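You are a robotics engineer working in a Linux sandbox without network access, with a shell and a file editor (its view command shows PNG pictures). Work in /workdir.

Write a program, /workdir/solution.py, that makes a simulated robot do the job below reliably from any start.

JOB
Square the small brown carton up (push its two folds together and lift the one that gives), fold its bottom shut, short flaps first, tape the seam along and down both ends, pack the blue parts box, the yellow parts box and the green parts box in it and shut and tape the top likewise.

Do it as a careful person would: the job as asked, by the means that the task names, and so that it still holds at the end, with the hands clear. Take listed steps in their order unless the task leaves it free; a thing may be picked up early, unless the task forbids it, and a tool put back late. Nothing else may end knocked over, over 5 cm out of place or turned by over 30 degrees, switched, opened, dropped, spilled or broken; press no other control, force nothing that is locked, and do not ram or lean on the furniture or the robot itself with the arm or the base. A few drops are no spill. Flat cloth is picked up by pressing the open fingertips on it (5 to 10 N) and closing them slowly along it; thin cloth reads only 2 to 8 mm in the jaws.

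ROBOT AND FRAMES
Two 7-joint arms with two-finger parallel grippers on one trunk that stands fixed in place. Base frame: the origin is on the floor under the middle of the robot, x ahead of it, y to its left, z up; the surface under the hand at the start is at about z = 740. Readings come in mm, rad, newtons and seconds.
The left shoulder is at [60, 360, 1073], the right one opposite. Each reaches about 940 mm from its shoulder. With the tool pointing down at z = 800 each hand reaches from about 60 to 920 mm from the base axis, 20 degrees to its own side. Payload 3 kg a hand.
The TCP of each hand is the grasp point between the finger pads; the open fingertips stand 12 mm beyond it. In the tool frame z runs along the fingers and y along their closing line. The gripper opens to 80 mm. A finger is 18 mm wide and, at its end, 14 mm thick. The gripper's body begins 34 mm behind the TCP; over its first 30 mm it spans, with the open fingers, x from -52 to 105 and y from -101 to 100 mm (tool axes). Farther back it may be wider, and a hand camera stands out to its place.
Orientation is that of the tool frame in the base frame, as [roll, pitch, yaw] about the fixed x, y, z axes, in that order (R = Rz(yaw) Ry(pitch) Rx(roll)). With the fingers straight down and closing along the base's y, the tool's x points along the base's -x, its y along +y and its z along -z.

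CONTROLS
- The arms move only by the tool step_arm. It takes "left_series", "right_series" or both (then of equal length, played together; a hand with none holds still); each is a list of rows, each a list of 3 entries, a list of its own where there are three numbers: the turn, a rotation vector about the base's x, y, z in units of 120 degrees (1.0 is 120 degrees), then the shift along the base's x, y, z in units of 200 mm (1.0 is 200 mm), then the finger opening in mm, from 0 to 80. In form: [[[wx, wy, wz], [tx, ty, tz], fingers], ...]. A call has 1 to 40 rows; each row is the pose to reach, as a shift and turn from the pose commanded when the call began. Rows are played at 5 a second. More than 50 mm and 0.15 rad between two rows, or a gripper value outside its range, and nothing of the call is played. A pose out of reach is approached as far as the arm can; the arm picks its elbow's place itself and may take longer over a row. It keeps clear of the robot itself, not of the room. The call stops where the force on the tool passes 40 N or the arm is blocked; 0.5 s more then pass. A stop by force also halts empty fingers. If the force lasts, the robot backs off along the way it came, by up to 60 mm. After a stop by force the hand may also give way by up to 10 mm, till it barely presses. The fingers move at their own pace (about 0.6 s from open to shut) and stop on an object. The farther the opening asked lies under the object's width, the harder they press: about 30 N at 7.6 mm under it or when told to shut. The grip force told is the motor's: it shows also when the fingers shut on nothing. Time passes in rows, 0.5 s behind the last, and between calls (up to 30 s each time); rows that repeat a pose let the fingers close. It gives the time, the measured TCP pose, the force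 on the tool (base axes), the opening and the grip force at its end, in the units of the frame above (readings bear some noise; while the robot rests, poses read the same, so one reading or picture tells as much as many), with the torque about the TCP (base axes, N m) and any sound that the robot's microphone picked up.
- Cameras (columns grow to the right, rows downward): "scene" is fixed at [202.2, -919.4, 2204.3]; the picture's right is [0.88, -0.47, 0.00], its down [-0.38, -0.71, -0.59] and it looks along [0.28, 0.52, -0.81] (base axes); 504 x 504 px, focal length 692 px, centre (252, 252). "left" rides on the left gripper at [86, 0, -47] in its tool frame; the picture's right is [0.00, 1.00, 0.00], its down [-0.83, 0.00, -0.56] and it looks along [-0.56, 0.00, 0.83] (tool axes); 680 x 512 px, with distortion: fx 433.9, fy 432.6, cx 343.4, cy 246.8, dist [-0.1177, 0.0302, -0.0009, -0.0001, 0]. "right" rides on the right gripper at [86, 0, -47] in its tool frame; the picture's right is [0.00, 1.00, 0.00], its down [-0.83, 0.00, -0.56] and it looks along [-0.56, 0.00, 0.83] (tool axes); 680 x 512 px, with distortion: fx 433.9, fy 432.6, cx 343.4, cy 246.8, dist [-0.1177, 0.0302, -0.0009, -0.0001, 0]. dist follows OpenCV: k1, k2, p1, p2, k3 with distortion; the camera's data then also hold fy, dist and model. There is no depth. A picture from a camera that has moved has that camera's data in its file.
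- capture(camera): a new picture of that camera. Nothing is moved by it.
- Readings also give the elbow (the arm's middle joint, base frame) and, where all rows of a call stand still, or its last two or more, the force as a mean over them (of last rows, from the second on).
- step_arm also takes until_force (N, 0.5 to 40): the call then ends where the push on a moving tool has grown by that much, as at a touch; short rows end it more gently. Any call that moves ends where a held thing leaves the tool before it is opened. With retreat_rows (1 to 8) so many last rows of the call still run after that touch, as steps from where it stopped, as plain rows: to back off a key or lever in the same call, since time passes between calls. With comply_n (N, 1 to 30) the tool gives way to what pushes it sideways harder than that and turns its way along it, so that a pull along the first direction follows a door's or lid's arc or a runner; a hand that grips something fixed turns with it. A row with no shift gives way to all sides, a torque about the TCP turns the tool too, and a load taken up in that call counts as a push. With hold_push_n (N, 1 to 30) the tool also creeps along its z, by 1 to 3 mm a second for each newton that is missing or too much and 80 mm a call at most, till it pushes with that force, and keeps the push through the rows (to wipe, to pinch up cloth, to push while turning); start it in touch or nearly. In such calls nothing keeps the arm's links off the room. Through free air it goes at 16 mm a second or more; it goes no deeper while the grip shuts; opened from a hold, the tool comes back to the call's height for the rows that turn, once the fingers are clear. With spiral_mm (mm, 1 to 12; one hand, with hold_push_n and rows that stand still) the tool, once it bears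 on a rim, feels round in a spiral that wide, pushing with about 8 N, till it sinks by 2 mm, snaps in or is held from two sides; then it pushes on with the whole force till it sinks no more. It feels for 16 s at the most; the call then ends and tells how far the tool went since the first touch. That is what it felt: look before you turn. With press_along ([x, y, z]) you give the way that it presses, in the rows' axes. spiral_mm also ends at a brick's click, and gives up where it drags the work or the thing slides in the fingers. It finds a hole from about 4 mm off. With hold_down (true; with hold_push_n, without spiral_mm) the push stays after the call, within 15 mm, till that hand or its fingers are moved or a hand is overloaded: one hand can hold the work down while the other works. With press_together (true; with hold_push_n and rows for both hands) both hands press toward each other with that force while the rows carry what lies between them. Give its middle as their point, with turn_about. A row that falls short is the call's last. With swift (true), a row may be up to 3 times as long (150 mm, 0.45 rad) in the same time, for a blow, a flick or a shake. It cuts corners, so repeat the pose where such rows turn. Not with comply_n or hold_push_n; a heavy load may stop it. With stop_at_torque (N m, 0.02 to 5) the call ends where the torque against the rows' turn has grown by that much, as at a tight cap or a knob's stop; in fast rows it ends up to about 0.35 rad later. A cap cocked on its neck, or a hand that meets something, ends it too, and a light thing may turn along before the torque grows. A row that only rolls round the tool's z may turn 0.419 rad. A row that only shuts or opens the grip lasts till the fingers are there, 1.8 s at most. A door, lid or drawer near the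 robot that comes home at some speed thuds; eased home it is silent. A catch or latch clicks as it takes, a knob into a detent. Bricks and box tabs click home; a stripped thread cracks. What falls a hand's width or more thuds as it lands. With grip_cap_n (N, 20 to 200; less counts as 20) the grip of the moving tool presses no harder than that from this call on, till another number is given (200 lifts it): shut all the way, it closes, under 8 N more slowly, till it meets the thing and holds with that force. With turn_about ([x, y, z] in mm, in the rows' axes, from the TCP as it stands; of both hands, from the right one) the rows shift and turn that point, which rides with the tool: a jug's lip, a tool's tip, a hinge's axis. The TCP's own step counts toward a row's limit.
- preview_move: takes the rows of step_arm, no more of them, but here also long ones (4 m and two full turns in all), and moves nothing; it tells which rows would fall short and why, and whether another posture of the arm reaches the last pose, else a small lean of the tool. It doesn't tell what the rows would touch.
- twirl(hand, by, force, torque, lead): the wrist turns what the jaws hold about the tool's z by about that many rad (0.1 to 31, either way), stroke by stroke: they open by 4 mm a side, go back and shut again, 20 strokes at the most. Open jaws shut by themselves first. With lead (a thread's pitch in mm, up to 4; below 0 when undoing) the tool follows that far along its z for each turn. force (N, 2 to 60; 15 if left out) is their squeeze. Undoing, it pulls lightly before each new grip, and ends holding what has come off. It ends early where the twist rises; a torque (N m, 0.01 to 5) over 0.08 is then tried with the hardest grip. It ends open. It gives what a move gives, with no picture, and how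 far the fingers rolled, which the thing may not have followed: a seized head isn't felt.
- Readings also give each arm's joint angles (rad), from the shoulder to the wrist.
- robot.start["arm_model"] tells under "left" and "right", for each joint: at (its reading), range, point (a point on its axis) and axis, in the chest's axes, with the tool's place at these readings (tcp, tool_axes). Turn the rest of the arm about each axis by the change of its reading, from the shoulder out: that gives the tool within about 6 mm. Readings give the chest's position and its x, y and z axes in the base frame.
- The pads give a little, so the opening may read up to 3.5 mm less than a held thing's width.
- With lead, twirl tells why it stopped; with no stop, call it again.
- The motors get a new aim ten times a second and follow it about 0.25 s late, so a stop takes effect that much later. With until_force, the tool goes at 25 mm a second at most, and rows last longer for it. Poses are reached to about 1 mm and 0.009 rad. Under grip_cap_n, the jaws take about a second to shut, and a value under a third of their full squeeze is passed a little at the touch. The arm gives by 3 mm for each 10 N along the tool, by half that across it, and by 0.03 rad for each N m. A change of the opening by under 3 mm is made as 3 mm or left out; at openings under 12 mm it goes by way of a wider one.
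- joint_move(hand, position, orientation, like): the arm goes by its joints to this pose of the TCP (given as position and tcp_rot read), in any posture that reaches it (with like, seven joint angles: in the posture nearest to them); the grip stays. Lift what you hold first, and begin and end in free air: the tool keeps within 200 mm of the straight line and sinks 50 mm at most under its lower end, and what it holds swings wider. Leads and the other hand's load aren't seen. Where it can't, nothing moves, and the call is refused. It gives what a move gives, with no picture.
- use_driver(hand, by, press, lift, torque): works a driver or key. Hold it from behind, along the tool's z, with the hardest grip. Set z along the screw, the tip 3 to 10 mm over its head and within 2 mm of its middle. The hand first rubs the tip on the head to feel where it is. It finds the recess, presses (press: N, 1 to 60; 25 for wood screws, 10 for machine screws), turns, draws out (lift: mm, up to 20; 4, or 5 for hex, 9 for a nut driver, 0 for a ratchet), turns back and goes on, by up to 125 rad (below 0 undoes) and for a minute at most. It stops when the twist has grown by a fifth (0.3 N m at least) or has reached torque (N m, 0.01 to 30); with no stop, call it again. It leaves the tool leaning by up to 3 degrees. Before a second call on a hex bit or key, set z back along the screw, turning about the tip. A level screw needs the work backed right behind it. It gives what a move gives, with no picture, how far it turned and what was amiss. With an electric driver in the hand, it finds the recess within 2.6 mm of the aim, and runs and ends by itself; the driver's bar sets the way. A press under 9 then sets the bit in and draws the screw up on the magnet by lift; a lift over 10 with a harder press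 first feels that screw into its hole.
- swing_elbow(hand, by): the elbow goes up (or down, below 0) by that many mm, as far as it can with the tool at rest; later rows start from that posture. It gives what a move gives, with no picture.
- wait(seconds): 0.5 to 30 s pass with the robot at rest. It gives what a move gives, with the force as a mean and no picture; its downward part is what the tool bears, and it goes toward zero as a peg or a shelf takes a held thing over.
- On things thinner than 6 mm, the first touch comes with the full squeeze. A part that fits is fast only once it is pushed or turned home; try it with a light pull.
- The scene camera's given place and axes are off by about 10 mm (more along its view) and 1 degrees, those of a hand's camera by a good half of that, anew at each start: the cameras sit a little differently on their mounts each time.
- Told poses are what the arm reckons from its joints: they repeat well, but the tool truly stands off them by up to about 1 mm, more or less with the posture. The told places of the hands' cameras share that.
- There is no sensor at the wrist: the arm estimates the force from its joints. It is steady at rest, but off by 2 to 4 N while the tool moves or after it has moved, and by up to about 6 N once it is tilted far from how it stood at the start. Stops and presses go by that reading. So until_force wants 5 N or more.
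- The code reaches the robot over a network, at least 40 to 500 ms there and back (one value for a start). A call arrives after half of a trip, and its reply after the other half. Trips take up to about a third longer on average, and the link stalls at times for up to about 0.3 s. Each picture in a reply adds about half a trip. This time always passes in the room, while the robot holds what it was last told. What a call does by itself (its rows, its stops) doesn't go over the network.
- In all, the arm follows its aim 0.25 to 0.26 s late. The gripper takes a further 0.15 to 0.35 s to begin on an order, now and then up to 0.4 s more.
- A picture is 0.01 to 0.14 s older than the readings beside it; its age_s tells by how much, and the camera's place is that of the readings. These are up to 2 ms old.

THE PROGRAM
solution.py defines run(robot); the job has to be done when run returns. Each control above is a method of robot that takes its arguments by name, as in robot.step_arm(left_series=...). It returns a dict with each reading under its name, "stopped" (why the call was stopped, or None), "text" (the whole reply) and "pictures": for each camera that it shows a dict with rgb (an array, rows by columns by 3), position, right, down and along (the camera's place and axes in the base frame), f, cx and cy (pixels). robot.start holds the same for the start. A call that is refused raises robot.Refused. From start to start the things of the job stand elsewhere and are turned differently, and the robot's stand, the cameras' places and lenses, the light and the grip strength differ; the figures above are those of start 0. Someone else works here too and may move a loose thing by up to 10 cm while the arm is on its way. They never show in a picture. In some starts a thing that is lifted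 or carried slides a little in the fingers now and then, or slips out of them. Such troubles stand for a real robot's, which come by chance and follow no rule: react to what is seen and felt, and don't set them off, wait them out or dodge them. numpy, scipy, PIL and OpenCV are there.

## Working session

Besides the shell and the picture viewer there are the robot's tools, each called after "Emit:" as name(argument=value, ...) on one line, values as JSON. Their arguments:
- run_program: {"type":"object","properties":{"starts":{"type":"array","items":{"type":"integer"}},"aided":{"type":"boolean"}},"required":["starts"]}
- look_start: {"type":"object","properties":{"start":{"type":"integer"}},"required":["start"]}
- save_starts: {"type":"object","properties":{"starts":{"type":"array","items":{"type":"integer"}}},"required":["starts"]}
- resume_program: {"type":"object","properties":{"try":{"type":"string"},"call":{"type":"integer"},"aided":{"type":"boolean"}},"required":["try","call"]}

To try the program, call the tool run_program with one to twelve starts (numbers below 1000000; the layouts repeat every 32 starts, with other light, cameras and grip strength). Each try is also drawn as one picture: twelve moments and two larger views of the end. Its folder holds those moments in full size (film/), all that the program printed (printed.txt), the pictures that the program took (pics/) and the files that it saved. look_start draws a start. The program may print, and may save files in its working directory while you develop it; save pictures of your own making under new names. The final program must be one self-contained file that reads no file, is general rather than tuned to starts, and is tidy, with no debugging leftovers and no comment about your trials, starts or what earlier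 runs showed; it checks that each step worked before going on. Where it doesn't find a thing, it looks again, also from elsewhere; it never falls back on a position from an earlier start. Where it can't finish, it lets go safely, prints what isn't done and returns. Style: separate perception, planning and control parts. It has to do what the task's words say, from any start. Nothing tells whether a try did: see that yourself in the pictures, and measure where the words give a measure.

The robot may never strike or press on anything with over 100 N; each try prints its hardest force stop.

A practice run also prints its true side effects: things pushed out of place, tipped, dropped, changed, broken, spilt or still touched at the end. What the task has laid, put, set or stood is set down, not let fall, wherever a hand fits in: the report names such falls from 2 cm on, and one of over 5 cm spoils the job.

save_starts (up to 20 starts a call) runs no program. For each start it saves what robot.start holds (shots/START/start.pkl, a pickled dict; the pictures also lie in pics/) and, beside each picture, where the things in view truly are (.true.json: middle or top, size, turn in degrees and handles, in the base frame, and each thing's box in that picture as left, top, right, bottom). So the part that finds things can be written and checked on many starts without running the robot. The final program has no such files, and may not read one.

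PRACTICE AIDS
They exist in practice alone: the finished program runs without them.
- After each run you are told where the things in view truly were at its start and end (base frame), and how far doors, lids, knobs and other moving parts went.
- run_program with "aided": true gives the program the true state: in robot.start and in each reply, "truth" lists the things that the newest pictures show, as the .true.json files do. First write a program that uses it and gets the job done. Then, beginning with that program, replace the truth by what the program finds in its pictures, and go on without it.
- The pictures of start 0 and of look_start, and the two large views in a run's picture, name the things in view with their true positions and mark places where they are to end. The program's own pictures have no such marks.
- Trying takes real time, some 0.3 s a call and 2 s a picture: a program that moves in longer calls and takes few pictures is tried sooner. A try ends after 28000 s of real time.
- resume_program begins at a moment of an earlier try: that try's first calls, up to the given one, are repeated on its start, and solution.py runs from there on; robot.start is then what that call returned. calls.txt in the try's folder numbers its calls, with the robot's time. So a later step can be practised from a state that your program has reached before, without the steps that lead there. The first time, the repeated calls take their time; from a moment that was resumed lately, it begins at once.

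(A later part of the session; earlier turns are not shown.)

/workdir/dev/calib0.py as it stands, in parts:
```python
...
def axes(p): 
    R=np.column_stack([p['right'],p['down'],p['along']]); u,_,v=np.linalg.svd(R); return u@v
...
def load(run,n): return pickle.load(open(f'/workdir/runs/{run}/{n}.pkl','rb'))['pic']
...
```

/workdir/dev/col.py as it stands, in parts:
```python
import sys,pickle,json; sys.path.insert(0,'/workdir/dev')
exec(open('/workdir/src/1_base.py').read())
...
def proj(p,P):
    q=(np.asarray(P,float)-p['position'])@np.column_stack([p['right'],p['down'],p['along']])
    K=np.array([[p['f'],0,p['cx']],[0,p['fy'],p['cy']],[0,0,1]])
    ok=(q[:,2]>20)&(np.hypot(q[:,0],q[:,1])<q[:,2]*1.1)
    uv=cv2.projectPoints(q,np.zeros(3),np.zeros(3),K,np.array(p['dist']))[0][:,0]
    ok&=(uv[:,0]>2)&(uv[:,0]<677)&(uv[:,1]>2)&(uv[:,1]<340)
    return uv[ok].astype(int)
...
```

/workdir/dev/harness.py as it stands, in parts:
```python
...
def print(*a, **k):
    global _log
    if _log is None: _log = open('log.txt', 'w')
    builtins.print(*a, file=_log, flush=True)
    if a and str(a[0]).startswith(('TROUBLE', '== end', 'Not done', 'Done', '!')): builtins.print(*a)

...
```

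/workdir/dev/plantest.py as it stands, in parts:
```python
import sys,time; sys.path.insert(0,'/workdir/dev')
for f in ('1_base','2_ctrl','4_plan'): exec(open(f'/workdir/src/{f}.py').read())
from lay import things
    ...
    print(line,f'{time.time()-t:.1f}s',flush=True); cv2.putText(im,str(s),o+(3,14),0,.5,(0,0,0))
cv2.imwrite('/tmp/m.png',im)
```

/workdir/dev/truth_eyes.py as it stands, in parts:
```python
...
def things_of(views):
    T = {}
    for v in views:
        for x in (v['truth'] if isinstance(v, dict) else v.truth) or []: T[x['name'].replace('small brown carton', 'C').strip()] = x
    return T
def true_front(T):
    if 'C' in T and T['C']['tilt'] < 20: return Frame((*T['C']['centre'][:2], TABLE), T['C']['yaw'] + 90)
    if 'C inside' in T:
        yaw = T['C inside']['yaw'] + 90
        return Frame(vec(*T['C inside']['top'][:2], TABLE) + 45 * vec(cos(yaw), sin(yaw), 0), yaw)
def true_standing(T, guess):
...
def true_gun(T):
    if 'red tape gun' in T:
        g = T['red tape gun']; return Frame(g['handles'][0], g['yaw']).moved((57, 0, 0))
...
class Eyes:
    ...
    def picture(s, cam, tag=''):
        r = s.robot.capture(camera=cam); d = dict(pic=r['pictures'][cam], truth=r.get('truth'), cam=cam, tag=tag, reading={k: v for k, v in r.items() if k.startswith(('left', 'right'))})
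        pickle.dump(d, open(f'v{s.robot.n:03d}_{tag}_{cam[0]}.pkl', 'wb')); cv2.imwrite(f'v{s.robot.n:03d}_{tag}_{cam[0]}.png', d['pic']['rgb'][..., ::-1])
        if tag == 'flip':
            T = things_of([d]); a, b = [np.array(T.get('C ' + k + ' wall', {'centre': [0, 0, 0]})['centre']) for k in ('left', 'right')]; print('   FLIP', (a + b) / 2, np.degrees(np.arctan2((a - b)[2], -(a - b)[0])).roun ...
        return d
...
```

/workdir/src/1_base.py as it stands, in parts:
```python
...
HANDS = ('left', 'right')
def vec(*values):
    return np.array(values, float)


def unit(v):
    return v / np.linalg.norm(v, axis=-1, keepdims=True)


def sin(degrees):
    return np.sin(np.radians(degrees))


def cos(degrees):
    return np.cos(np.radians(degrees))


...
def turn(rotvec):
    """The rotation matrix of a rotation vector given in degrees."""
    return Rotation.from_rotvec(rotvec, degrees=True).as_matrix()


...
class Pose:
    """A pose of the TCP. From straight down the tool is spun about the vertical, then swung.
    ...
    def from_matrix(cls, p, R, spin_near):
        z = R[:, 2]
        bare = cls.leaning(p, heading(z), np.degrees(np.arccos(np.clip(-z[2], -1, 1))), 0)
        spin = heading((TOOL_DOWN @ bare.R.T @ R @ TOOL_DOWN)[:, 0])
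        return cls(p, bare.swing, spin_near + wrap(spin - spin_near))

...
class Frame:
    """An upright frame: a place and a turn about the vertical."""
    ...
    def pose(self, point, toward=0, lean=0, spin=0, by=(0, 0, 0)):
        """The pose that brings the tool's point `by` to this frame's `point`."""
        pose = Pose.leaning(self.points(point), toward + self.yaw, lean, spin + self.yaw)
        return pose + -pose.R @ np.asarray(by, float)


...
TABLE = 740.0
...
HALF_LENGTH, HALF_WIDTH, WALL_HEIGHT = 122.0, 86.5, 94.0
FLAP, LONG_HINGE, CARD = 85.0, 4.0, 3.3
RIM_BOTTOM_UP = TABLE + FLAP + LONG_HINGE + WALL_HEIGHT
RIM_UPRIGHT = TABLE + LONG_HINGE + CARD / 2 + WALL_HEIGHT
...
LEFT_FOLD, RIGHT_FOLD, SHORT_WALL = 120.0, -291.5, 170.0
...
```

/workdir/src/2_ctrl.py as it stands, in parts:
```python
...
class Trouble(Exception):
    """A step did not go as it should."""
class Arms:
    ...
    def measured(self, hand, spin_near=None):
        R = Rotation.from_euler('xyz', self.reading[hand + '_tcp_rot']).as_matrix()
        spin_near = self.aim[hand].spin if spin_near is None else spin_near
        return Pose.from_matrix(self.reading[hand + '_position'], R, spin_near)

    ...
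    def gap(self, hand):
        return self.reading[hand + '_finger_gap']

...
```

```bash
cd /workdir; cat > src/3_see.py <<'E'


# ======================================================================================
# Perception
# ======================================================================================

# Things are modelled as sets of blocks. A block is four rows: a corner and its three edges.
UNIT_CORNERS = np.array(list(itertools.product((0.0, 1.0), repeat=3)))
UNIT_EDGES = np.array([(a, b) for a, b in itertools.combinations(UNIT_CORNERS, 2) if np.abs(a - b).sum() == 1])


def block(x, y, z):
    """A block along the axes; x, y and z are each a half size or a pair of bounds."""
    low, high = np.array([v if np.ndim(v) else (-v, v) for v in (x, y, z)], float).T
    return np.vstack([low, np.diag(high - low)])


def placed(blocks, p, R):
    blocks = np.asarray(blocks) @ R.T
    blocks[:, 0] += p
    return blocks


def spots_in(blocks, unit_spots):
    """The points of each block that lie at these shares of its edges."""
    return blocks[:, :1] + unit_spots @ blocks[:, 1:]


def hidden(points, eye, blocks):
    """Which points are behind or in a block, as seen from the eye."""
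    inverse = np.linalg.inv(blocks[:, 1:])
    skin = 0.25 / np.linalg.norm(blocks[:, None, 1:], axis=-1)
    start, way = (eye - blocks[:, :1]) @ inverse, (points - eye) @ inverse + 1e-12
    bounds = np.stack([(skin - start) / way, (1 - skin - start) / way])
    enter, leave = bounds.min(0).max(-1), bounds.max(0).min(-1)
    return ((enter < leave) & (enter < 1) & (leave > 0)).any(0)


def tube_blocks(opening, near, far):
    """The walls, near flaps and far flaps of a tube that lies along x, centred on the origin.

    The order is lower, left, upper, right; a flap's angle is 0 in line with its wall and 90 shut.
    """
    rise, run = SHORT_WALL * vec(0, -cos(opening), sin(opening)), 2 * LEFT_FOLD * Y
    sides = np.array([run, rise, -run, -rise])
    corners = np.cumsum(sides, 0) - sides - (run + rise) / 2
    along = unit(sides)
    out = along[:, [0, 2, 1]] * (0, 1, -1)
    half = (WALL_HEIGHT / 2 + vec(LONG_HINGE, 0, LONG_HINGE, 0))[:, None] * X
    panels = [np.stack([corners - half, sides, 2 * half, CARD * out], 1)]
    for end, angles in ((-1, near), (1, far)):
        c, s = cos(np.array(angles, float))[:, None], sin(np.array(angles, float))[:, None]
        reach, face = end * c * X - s * out, c * out + end * s * X
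        hinge = corners + end * half + CARD / 2 * (out - face)
        panels.append(np.stack([hinge + FLAP_NOTCH * along, sides - 2 * FLAP_NOTCH * along, FLAP_REACH * reach, CARD * face], 1))
    return np.concatenate(panels)


FLAP_NOTCH, FLAP_REACH = vec(1, 2, 1, 2)[:, None], 85.8


def lying_blocks(x, y, yaw, opening=2.0, *near):
    frame = Frame((x, y, TABLE), yaw)
    middle = frame.points((0, -SHORT_WALL / 2 * cos(opening), CARD + SHORT_WALL / 2 * sin(opening)))
    return placed(tube_blocks(opening, near or (0, 0, 0, 0), (0, 0, 0, 0)), middle, frame.R)


STOOD_UP = turn(90 * Y)


def standing_blocks(rim, x, y, yaw, opening, *upper):
    lower = [0 if rim > RIM_UPRIGHT else 90] * 4
    return placed(tube_blocks(opening, upper, lower), vec(x, y, rim - WALL_HEIGHT / 2), turn(yaw * Z) @ STOOD_UP)


def box_blocks(size, x, y, yaw):
    return placed([block(size[0] / 2, size[1] / 2, (0, size[2]))], vec(x, y, TABLE), turn(yaw * Z))


def hand_blocks(pose, gap, own):
    """The parts of a hand that may hide something from a camera."""
    parts = [block(x, sorted(side * (gap / 2 + np.array(y))), z) for side in (1, -1)
             for x, y, z in ((11, (-1, 17), (-15, 13)), (13, (-1, 34), (-45, -4)))]
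    if not own:
        parts += [block((-55, 32), 105, (-125, -32)), block((30, 112), 25, (-80, -20)), block(55, 55, (-270, -125))]
    return placed(parts, pose.p, pose.R)


class Camera:
    """What has been learnt about a hand's camera: how it truly sits on its mount, and its colour cast."""

    def __init__(self):
        self.mount, self.cast = np.zeros(6), vec(0.08, 0.2)


class View:
    """A picture freed of its lens distortion, with the camera's pose."""

    SIZE, COARSE = (760, 572), 4

    def __init__(self, picture, camera, in_the_way):
        self.camera, self.f, self.centre = camera, picture['f'], (vec(*self.SIZE) - 1) / 2
        u, _, v = np.linalg.svd(np.column_stack([picture[axis] for axis in ('right', 'down', 'along')]))
        self.told_R, self.told_p = u @ v, np.array(picture['position'], float)
        matrix = lambda fx, fy, cx, cy: np.array([(fx, 0, cx), (0, fy, cy), (0, 0, 1)], float)
        maps = cv2.initUndistortRectifyMap(matrix(self.f, picture.get('fy', self.f), picture['cx'], picture['cy']),
                                           np.array(picture.get('dist', np.zeros(5)), float), None,
                                           matrix(self.f, self.f, *self.centre), self.SIZE, cv2.CV_32FC1)
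        self.rgb = cv2.remap(picture['rgb'], *maps, cv2.INTER_LINEAR, borderMode=cv2.BORDER_REPLICATE)
        self.settle()
        within = cv2.remap(np.ones(picture['rgb'].shape[:2], np.uint8), *maps, cv2.INTER_NEAREST)
        self.clear = cv2.erode(within & ~self.silhouette(in_the_way), np.ones((7, 7), np.uint8), borderValue=0)
        logs = np.log(cv2.GaussianBlur(self.rgb.astype(np.float32), None, 0.7) + 6)
        self.shades = np.dstack([logs[..., 1], logs[..., 0] - logs[..., 1], logs[..., 1] - logs[..., 2]])

    def settle(self):
        """Take on the camera's true seat."""
        self.R, self.p = self.told_R @ turn(self.camera.mount[:3]), self.told_p + self.told_R @ self.camera.mount[3:]

    def depth(self, points):
        return (points - self.p) @ self.R[:, 2]

    def project(self, points):
        seen = (points - self.p) @ self.R
        return self.centre + self.f * seen[..., :2] / np.maximum(seen[..., 2:], 1)

    def rays(self, pixels):
        """The directions of these pixels in the camera's own axes."""
        return unit(np.column_stack([(pixels - self.centre) / self.f, np.ones(len(pixels))]))

    def onto(self, pixels, height):
        """Where these pixels meet the level at this height."""
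        rays = self.rays(pixels) @ self.R.T
        return self.p + rays * (height - self.p[2]) / np.minimum(rays[:, 2:], -1e-3)

    def read(self, image, pixels):
        """The image's values at a table of pixels; 0 outside it."""
        return cv2.remap(image, np.clip(pixels, -9, 9999).astype(np.float32), None, cv2.INTER_LINEAR)

    def shows(self, points):
        return (self.read(self.clear, self.project(points)[:, None])[:, 0] > 0) & (self.depth(points) > 25)

    def silhouette(self, blocks, shrink=1):
        mask = np.zeros((self.SIZE[1] // shrink, self.SIZE[0] // shrink), np.uint8)
        points = spots_in(blocks, UNIT_CORNERS)
        if self.depth(points).min() < 10:
            points = spots_in(blocks, np.linspace(UNIT_EDGES[:, 0], UNIT_EDGES[:, 1], 25).reshape(-1, 3))
        pixels = (16 * ((self.project(points) + 0.5) / shrink - 0.5)).astype(np.int32)
        for own, ahead in zip(pixels, self.depth(points) >= 10):
            if ahead.any():
                cv2.fillConvexPoly(mask, cv2.convexHull(own[ahead]), 1, shift=4)
        return mask

    def tint(self):
        """The colour of each pixel, whatever its brightness, with the table's colour as zero."""
        return self.shades[..., 1:] - self.camera.cast.astype(np.float32)

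    def likeness(self, stuff):
        """For each pixel, 1 where it has the colour of this stuff, falling to 0 where it has not."""
        tint, (usual, least, most, spread) = self.tint(), TINTS[stuff]
        share = tint @ (np.array(usual) / np.dot(usual, usual)).astype(np.float32)
        aside = np.abs(tint @ (vec(usual[1], -usual[0]) / np.dot(usual, usual)).astype(np.float32))
        margin = np.minimum(np.minimum(share - least, most - share), spread * np.maximum(share, 1) - aside)
        return np.clip(0.5 + 4 * margin, 0, 1)

    def evidence(self, stuff, against):
        """A coarse picture that is positive where the stuff is seen, and negative where something else is."""
        votes = ((1 + against) * self.likeness(stuff) - against) * self.clear * np.clip(self.shades[..., 0] - 2.9, 0, 0.6) / 0.6
        return cv2.resize(votes.astype(np.float32), None, fx=1 / self.COARSE, fy=1 / self.COARSE, interpolation=cv2.INTER_AREA)


# Each stuff's usual tint, the least and the most of it that counts, and how far the hue may stray.
TINTS = {'card': ((0.155, 0.16), 0.55, 2.6, 0.4), 'blue': ((-0.58, -0.72), 0.5, 2, 0.3), 'yellow': ((0.17, 1.3), 0.5, 2, 0.13),
         'green': ((-0.79, 0.33), 0.5, 2, 0.35), 'red': ((1.0, -0.15), 0.5, 2, 0.3), 'tape': ((0.45, 0.75), 0.65, 2, 0.2)}


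def calibrate(views, cameras):
    """Learn each camera's seat from how the views agree with each other, and its cast from the table."""
    sift, matcher = cv2.SIFT_create(900, contrastThreshold=0.02), cv2.BFMatcher()
    features = [sift.detectAndCompute(cv2.cvtColor(view.rgb, cv2.COLOR_RGB2GRAY), view.clear) for view in views]
    pairs, rays = [], []
    for i, j in itertools.combinations(range(len(views)), 2):
        if min(len(features[i][0]), len(features[j][0])) > 2 and np.linalg.norm(views[i].p - views[j].p) > 30:
            for best, second in matcher.knnMatch(features[i][1], features[j][1], k=2):
                if best.distance < 0.7 * second.distance:
                    pairs.append((i, j))
                    rays.append((features[i][0][best.queryIdx].pt, features[j][0][best.trainIdx].pt))
    if len(pairs) < 60:
        raise Trouble('the pictures have too little in common to check the cameras by')
    pairs, rays = np.array(pairs), np.array(rays)
    for index, view in enumerate(views):
        rays3 = np.zeros((*pairs.shape, 3)) if index == 0 else rays3
        rays3[pairs == index] = view.rays(rays[pairs == index])
    usual = np.tile([0.5] * 3 + [5.0] * 3, len(cameras))

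    def misses(mounts):
        for camera, mount in zip(cameras, mounts.reshape(-1, 6)):
            camera.mount = mount
        for view in views:
            view.settle()
        ways = np.einsum('nkij,nkj->nki', np.array([view.R for view in views])[pairs], rays3)
        base = np.diff(np.array([view.p for view in views])[pairs], axis=1)
        normals = np.cross(base, ways)
        return views[0].f * np.sum(normals[:, 0] * ways[:, 1], 1) / np.linalg.norm(normals, axis=(1, 2))

    mounts = np.zeros(len(usual))
    near = np.abs(misses(mounts)) < 20
    for scale in (3, 1, 0.4):
        mounts = least_squares(lambda m: np.append(misses(m)[near], 0.3 * m / usual), mounts, loss='cauchy',
                               f_scale=scale, x_scale=usual).x
    r = misses(mounts)
    print('calib', len(r), (abs(r) < 1).sum(), np.median(abs(r)).round(2), mounts.round(2).tolist())
    table = np.array([(x, y, TABLE) for x in range(560, 860, 8) for y in range(-700, 500, 8)], float)
    for camera in cameras:
        tints = np.vstack([view.read(view.shades, view.project(table[view.shows(table)])[:, None])[:, 0, 1:]
                           for view in views if view.camera is camera and view.shows(table).any()])
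        camera.cast = vec(0.08, 0.2)
        for reach in (0.15, 0.1, 0.05, 0.03):
            camera.cast = np.median(tints[np.linalg.norm(tints - camera.cast, axis=1) < reach], 0)
E
cat > dev/see.py <<'E'
import sys,pickle,glob,time,os; sys.path.insert(0,'/workdir/dev')
for f in ('1_base','2_ctrl','3_see'): exec(compile(open(f'/workdir/src/{f}.py').read(),f,'exec'))
_E=globals().get('Eyes'); exec(open('/workdir/dev/truth_eyes.py').read()); Eyes=_E
np.set_printoptions(precision=1,suppress=True,linewidth=200)
def pose_of(rd,h): return Pose.from_matrix(rd[h+'_position'],Rotation.from_euler('xyz',rd[h+'_tcp_rot']).as_matrix(),0)
def mkview(d,cams):
    p=d['pic']; h=d['cam']
    if d.get('reading'):
        rd=d['reading']; way=np.concatenate([hand_blocks(pose_of(rd,k),rd[k+'_finger_gap'],k==h) for k in HANDS])
    else:
        Rc=np.column_stack([p['right'],p['down'],p['along']]); T=np.array([[0,1,0],[-.83,0,-.56],[-.56,0,.83]]).T; R=Rc@np.linalg.inv(T); ps=Pose.from_matrix(p['position']-R@vec(86,0,-47),Rotation.from_matrix(R).as_matrix(),0)
        way=np.concatenate([hand_blocks(ps,g,True) for g in (0,60,80)])
    v=View(p,cams[h],way); v.truth=d.get('truth'); v.tag=d['tag']; v.hand=h; return v
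class Set:
    def __init__(s,*runs):
        s.files={}
        for r in runs:
            for f in sorted(glob.glob(f'/workdir/runs/{r}*/v*_[lr].pkl')): s.files[(r[:3]+':' if r!=runs[0] else '')+os.path.basename(f)[1:-4]]=f
        s.cams={h:Camera() for h in HANDS}; c=f'/tmp/cal_{runs[0]}.pkl'; s.name=runs[0]
        if os.path.exists(c):
            for h,(m,k) in pickle.load(open(c,'rb')).items(): s.cams[h].mount,s.cams[h].cast=m,k
        else:
            t=time.time(); calibrate(s.views('survey'),list(s.cams.values())); print('t',round(time.time()-t,1),[c.cast.round(3).tolist() for c in s.cams.values()]); pickle.dump({h:(k.mount,k.cast) for h,k in s.cams.items()},open(c,'wb'))
    def view(s,k): v=mkview(pickle.load(open(s.files[k],'rb')),s.cams); v.name=k; return v
    def views(s,*pats): return [s.view(k) for k in s.files if any(p in k for p in pats)]
def draw(v,blocks,col=(0,255,255),im=None,k=1):
    im=cv2.resize(v.rgb[...,::-1]*(0.6+0.4*v.clear[...,None]),None,fx=k,fy=k,interpolation=cv2.INTER_CUBIC).clip(0,255).astype(np.uint8) if im is None else im
    P=spots_in(blocks,np.linspace(UNIT_EDGES[:,0],UNIT_EDGES[:,1],30).reshape(-1,3)).reshape(-1,3); P=P[v.shows(P)&~hidden(P,v.p,blocks)]
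    for u in v.project(P): cv2.circle(im,tuple((16*((u+.5)*k-.5)).astype(int)),10,col,-1,cv2.LINE_AA,4)
    cv2.putText(im,getattr(v,'name',''),(4,16),0,.55,(255,255,255),2); return im
def sheet(ims,cols,sc=1,out='/tmp/m.png'):
    ims=[cv2.resize(i,None,fx=sc,fy=sc,interpolation=cv2.INTER_AREA) for i in ims]; ims=[i if i.ndim==3 else cv2.cvtColor(i,cv2.COLOR_GRAY2BGR) for i in ims]; ims+=[ims[0]*0]*(-len(ims)%cols)
    cv2.imwrite(out,np.vstack([np.hstack(ims[i:i+cols]) for i in range(0,len(ims),cols)]))
def true_flaps(T,end):
    return [T.get(f'C {w} {end} flap',{}).get('now',np.nan) for w in ('front','left','back','right')]
E
cat > /tmp/t.py <<'E'
exec(open('/workdir/dev/see.py').read())
for r in ('046_start10','057_start33','057_start38','058_start41','058_start45','057_start45','058_start57'): S=Set(r)
ims=[]
vs=S.views('018_survey'); T=things_of(vs); f=true_front(T); ims.append(draw(vs[0],lying_blocks(*f.p[:2],f.yaw)))
print(list(S.files))
vs=S.views('open'); T=things_of(vs[:2]); f=true_standing(T,Frame((670,-210,RIM_BOTTOM_UP),80))
for v in vs[:2]: ims.append(draw(v,standing_blocks(RIM_BOTTOM_UP,*f.p[:2],f.yaw,T['C left wall']['now'],*true_flaps(T,'bottom'))))
v=S.views('flat_r')[-1]; f=true_front(things_of([v])); ims.append(draw(v,lying_blocks(*f.p[:2],f.yaw)))
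sheet(ims,2,1.1)
E
python3 /tmp/t.py
```

```text
calib 2344 1364 0.44 [-0.3, 0.3, 0.43, -3.02, -0.86, 4.33, -0.26, -0.32, -0.07, -0.79, -9.81, 8.04]
t 1.7 [[0.13300000131130219, 0.2590000033378601], [0.0689999982714653, 0.15800000727176666]]
calib 2635 1499 0.44 [0.08, 0.45, 0.47, -3.8, 4.12, -3.09, 0.17, 0.09, -0.22, 1.35, -2.72, -2.07]
t 1.8 [[0.04899999871850014, 0.16200000047683716], [0.06599999964237213, 0.18000000715255737]]
calib 2779 1504 0.54 [0.21, -0.77, 0.02, -2.55, 1.32, 5.23, -0.02, 0.22, 0.24, -1.01, 5.4, 0.63]
t 2.2 [[0.0989999994635582, 0.23800000548362732], [0.06700000166893005, 0.21799999475479126]]
calib 2669 1592 0.38 [-0.51, 0.59, -0.27, -0.7, 2.56, -0.18, -0.25, -0.22, -0.13, -0.82, -2.95, 7.82]
t 2.0 [[0.0560000017285347, 0.16099999845027924], [0.05400000140070915, 0.16599999368190765]]
calib 3015 1931 0.33 [-0.51, 0.65, 0.37, -0.7, -0.07, 14.84, -0.4, 0.17, -0.27, -0.66, 1.67, 9.36]
t 2.3 [[0.0949999988079071, 0.2370000034570694], [0.08699999749660492, 0.2329999953508377]]
calib 3066 1943 0.32 [-0.48, 0.64, 0.36, -0.6, 0.01, 14.83, -0.42, 0.14, -0.24, -0.44, 1.49, 9.23]
t 2.2 [[0.0949999988079071, 0.2370000034570694], [0.08699999749660492, 0.2329999953508377]]
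calib 2869 1650 0.45 [-0.27, -0.35, 0.58, 1.38, 2.1, -11.49, -0.34, 1.04, -0.06, -5.27, -0.98, 1.4]
t 1.9 [[0.04600000008940697, 0.09000000357627869], [0.07800000160932541, 0.12600000202655792]]
['002_survey_l', '003_survey_r', '005_survey_l', '006_survey_r', '008_survey_l', '009_survey_r', '011_survey_l', '012_survey_r', '014_survey_l', '015_survey_r', '017_survey_l', '018_survey_r', '021_flat_r', '023_flatclose_r', '028_flat_r', '030_flat_l', '031_flat_r', '033_flatclose_l', '034_flatclose_r', '042_held_l', '048_lying_l', '049_lying_r', '051_lying_l', '054_pinched_l', '056_aloft_l', '065_open_r', '066_open_l', '072_open_r', '073_open_l', '079_shorts_r', '080_shorts_l', '083_shorts2_l', '084_shorts2_r', '093_long1_r', '094_long1_l', '099_long2_l', '100_long2_r', '103_shut_l', '104_shut_r', '106_gun_r', '108_gunclose_r', '111_gripped_r', '114_tape_l', '115_tape_r', '120_tape_l', '123_tape_l', '135_gun_r', '140_top_r', '142_farwall_r', '144_nearwall_r', '147_taped_l', '148_taped_r']
```

View /tmp/m.png

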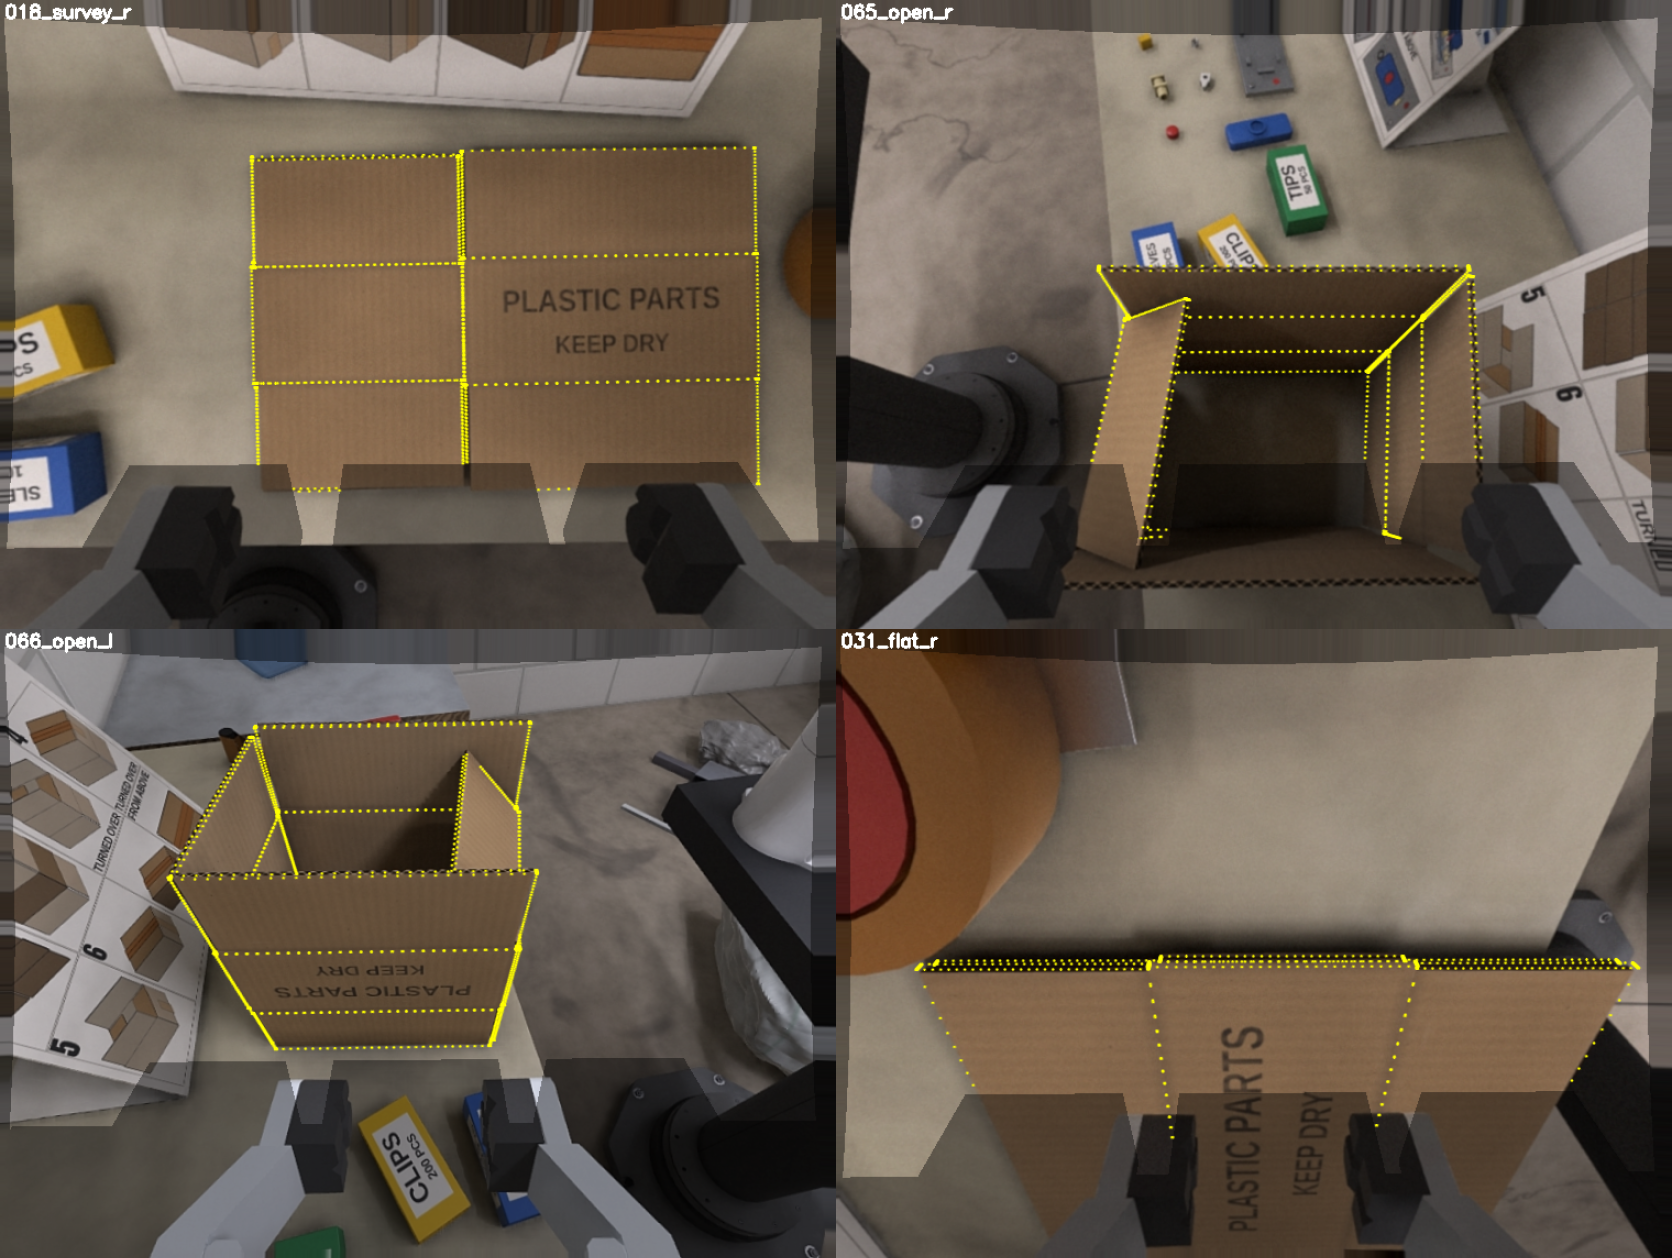

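```bash
cd /workdir; python3 - <<'E'
import pickle
d=pickle.load(open('runs/058_start57/v066_open_l.pkl','rb')); print(d['reading'], d['pic'].keys())
E
cat >> src/3_see.py <<'E'


class Fitter:
    """Fits a model, a function from a few numbers to blocks, to what some views show."""

    SHARES = (np.arange(8) + 0.5) / 8
    EDGE_SPOTS = (UNIT_EDGES[:, :1] + SHARES[:, None] * (UNIT_EDGES[:, 1:] - UNIT_EDGES[:, :1])).reshape(-1, 3)
    EDGE_WAYS = np.repeat(UNIT_EDGES[:, 1] - UNIT_EDGES[:, 0], len(SHARES), 0) / len(SHARES)

    def __init__(self, model, views, stuff, against=1.0):
        self.model, self.views, self.stuff = model, views, stuff
        self.votes = [view.evidence(stuff, against) for view in views]
        self.dice = np.random.default_rng(1)

    def cover(self, values):
        """How much more of the stuff than of anything else the model's silhouettes cover."""
        blocks = self.model(*values)
        return sum(cv2.sumElems(votes * view.silhouette(blocks, View.COARSE))[0] for view, votes in zip(self.views, self.votes))

    def search(self, guess, spread, rounds=10, count=60):
        """The values near a guess that cover best, by drawing ever closer round the best so far."""
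        middle, spread, kept = np.array(guess, float), np.array(spread, float), [(self.cover(guess), np.array(guess, float))]
        for _ in range(rounds):
            drawn = middle + spread * self.dice.normal(size=(count, len(middle)))
            kept = sorted(kept + [(self.cover(values), values) for values in drawn], key=lambda entry: -entry[0])[:count // 6]
            best = np.array([values for _, values in kept])
            middle, spread = (best[0] + best.mean(0)) / 2, 0.75 * best.std(0) + 0.25 * spread
        return kept[0][1]

    def edges(self, view, blocks, reach, only=slice(None)):
        """The spots on the model's edges that a view shows, their normals, and how sharply the picture changes along these."""
        points, ways = spots_in(blocks, self.EDGE_SPOTS).reshape(-1, 3), (self.EDGE_WAYS @ blocks[:, 1:]).reshape(-1, 3)
        index = np.arange(len(points)).reshape(len(blocks), -1)[only].ravel()
        index = index[(np.linalg.norm(ways[index], axis=1) > 1.5) & view.shows(points[index])]
        index = index[~hidden(points[index], view.p, blocks)]
        if not len(index):
            return index, np.zeros((0, 2)), np.zeros((0, 2)), np.zeros((0, 2 * reach + 1))
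        pixels = view.project(points[index])
        run = view.project(points[index] + 0.01 * ways[index]) - pixels
        length = np.linalg.norm(run, axis=1, keepdims=True) + 1e-9
        normals, run = run[:, ::-1] * (1, -1) / length, run / length * np.minimum(100 * length, 40)
        grid = (pixels[:, None, None] + np.arange(-reach - 1, reach + 2)[:, None, None] * normals[:, None, None]
                + np.linspace(-0.45, 0.45, 9)[:, None] * run[:, None, None]).reshape(len(index), -1, 2)
        shape = len(index), 2 * reach + 3, 9, -1
        profiles = view.read(view.shades, grid).reshape(shape).mean(2)
        clear = view.read(view.clear, grid).reshape(shape).min((2, 3))
        sharpness = np.linalg.norm((profiles[:, 2:] - profiles[:, :-2]) * (0.5, 1.2, 1.0), axis=2) * clear[:, 2:] * clear[:, :-2]
        return index, pixels, normals, sharpness

    @staticmethod
    def trust(sharpness):
        return sharpness ** 2 / (sharpness ** 2 + 0.03 ** 2)

    def support(self, values, only=slice(None), reach=2):
        """For each spot on the model's visible edges, how clearly the picture has an edge there."""
        blocks = self.model(*values)
        return np.concatenate([self.trust(self.edges(view, blocks, reach, only)[3].max(1)) for view in self.views])

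    def scan(self, values, which, choices, only):
        """The values with one of them set to the choice for which its block's edges are borne out best."""
        tries = [np.where(np.arange(len(values)) == which, choice, values) for choice in choices]
        return max(tries, key=lambda own: np.sum(self.support(own, only) - 0.35))

    def refine(self, values, spread, reaches=(10, 6, 4, 3)):
        """Draw the model's edges onto the edges in the pictures."""
        start, spread = np.array(values, float), np.array(spread, float)
        values = start
        for reach in reaches:
            blocks, matches = self.model(*values), []
            for view in self.views:
                index, pixels, normals, sharpness = self.edges(view, blocks, reach)
                before, peak, after = sharpness[:, :-2], sharpness[:, 1:-1], sharpness[:, 2:]
                steps = np.arange(1 - reach, reach)
                liking = ((peak > before) & (peak >= after)) * self.trust(peak) * np.exp(-(steps / reach) ** 2)
                best = np.arange(len(index)), liking.argmax(1)
                offset = steps[best[1]] + (after - before)[best] / np.maximum(2 * (2 * peak - before - after)[best], 1e-6)
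                depth = view.depth(spots_in(blocks, self.EDGE_SPOTS).reshape(-1, 3)[index])
                weight = self.trust(peak[best]) * (liking[best] > 0) / np.hypot(0.25 * reach, 0.4 * view.f / depth)
                matches.append((view, index, normals, np.sum(pixels * normals, 1) + np.clip(offset, -reach, reach), weight))

            def misses(own):
                points = spots_in(self.model(*own), self.EDGE_SPOTS).reshape(-1, 3)
                return np.concatenate([weight * (np.sum(view.project(points[index]) * normals, 1) - goal)
                                       for view, index, normals, goal, weight in matches] + [(own - start) / spread])

            values = least_squares(misses, values, loss='cauchy', x_scale=spread, max_nfev=8).x
        return values

    def agreement(self, values):
        """The share of the silhouettes that shows the stuff, and the share of their surroundings that does not."""
        blocks, sums = self.model(*values), np.zeros((2, 2)) + (0, 1e-6)
        for view, votes in zip(self.views, self.votes):
            inside = view.silhouette(blocks, View.COARSE)
            around = cv2.dilate(inside, np.ones((7, 7), np.uint8)) - inside
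            sums += [[np.sum(region * (sign * votes > 0)), np.sum(region * (votes != 0))] for region, sign in ((inside, 1), (around, -1))]
        return sums[:, 0] / sums[:, 1]
E
cat > /tmp/t.py <<'E'
exec(open('/workdir/dev/see.py').read())
S=Set('058_start57'); ims=[]
for k in ['018_survey_r','003_survey_r','065_open_r','066_open_l','048_lying_l','049_lying_r','099_long2_l','140_top_r']:
    v=S.view(k); ims.append((v.likeness('card')*v.clear*255).astype(np.uint8)); 
S=Set('046_start10','049','055')
for k in ['003_survey_r','049:087_open_r','055:190_pack_l','055:264_packed_l','055:265_packed_r','054:163_upright_l','049:164_upright_r','055:291_long1_r']:
    k=k.replace('054','049'); v=S.view(k); ims.append((v.likeness('card')*v.clear*255).astype(np.uint8)); 
sheet(ims,4,.55)
E
python3 /tmp/t.py
```

```text
{} dict_keys(['position', 'right', 'down', 'along', 'f', 'cx', 'cy', 'fy', 'dist', 'model', 'age_s', 'rgb'])
```

View /tmp/m.png

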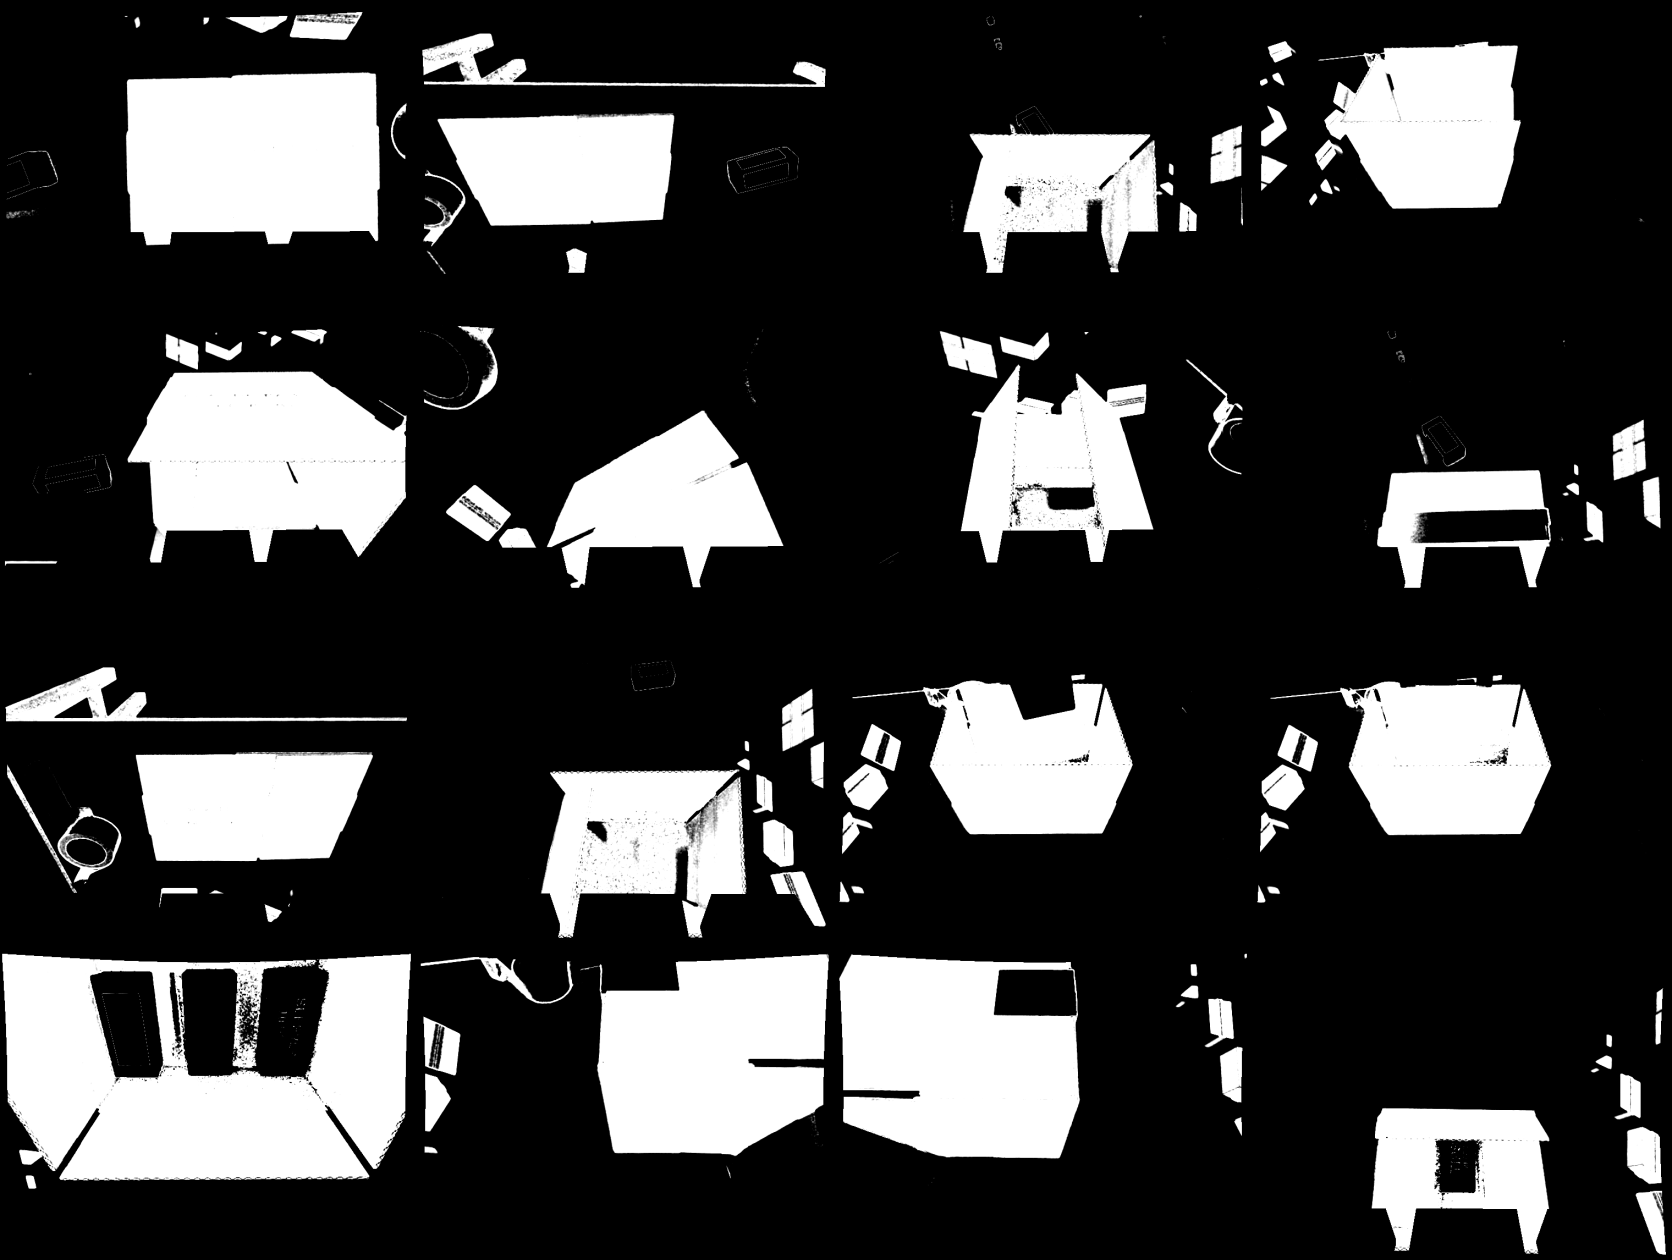

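```bash
cd /workdir; cat > /tmp/t.py <<'E'
exec(open('/workdir/dev/see.py').read())
S=Set('058_start57'); ims=[]
g=true_gun(things_of(S.views('106_gun'))); print(g.p,g.yaw, things_of(S.views('106_gun'))['red tape gun'])
xs,ys=np.meshgrid(np.arange(-130,230,.5),np.arange(60,-110,-.5))
for k,z in (('106_gun_r',11),('106_gun_r',24),('012_survey_r',11),('012_survey_r',24),('015_survey_r',11),('009_survey_r',24)):
    v=S.view(k); im=v.read(v.rgb,v.project(g.points(np.dstack([xs,ys,0*xs+z]))))[...,::-1].copy()
    for x in range(-120,230,20): cv2.line(im,((x+130)*2,0),((x+130)*2,8 if x else 340),(255,255,255)); cv2.putText(im,str(x),((x+130)*2-10,20),0,.33,(255,255,255))
    for y in range(-100,60,20): cv2.line(im,(0,(60-y)*2),(8 if y else 720,(60-y)*2),(255,255,255)); cv2.putText(im,str(y),(10,(60-y)*2+4),0,.33,(255,255,255))
    ims.append(im)
for k in ('108_gunclose_r','140_top_r','142_farwall_r','144_nearwall_r'): ims.append(cv2.resize(S.view(k).rgb[...,::-1],(360,340)))
ims=ims[:6]+[np.hstack(ims[6:8]),np.hstack(ims[8:])]
sheet(ims,2,1.1)
v=S.view('106_gun_r')
for P in ((-40,0,11),(95,-30,24),(95,-75,24)): print(v.read(v.tint(),v.project(g.points([P]))[None]).round(2).tolist())
E
python3 /tmp/t.py
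```

```text
[ 705.4 -696.1  769. ] 8.0 {'name': 'red tape gun', 'centre': [739.0, -674.0, 769.0], 'size': [307.0, 125.0, 58.0], 'yaw': 8.0, 'tilt': 0, 'foot_top_z': [740.0, 798.0], 'handles': [[649.0, -704.0, 769.0]]}
[[[0.9800000190734863, -0.03999999910593033]]]
[[[0.03999999910593033, 0.029999999329447746]]]
[[[0.0, 0.009999999776482582]]]
```

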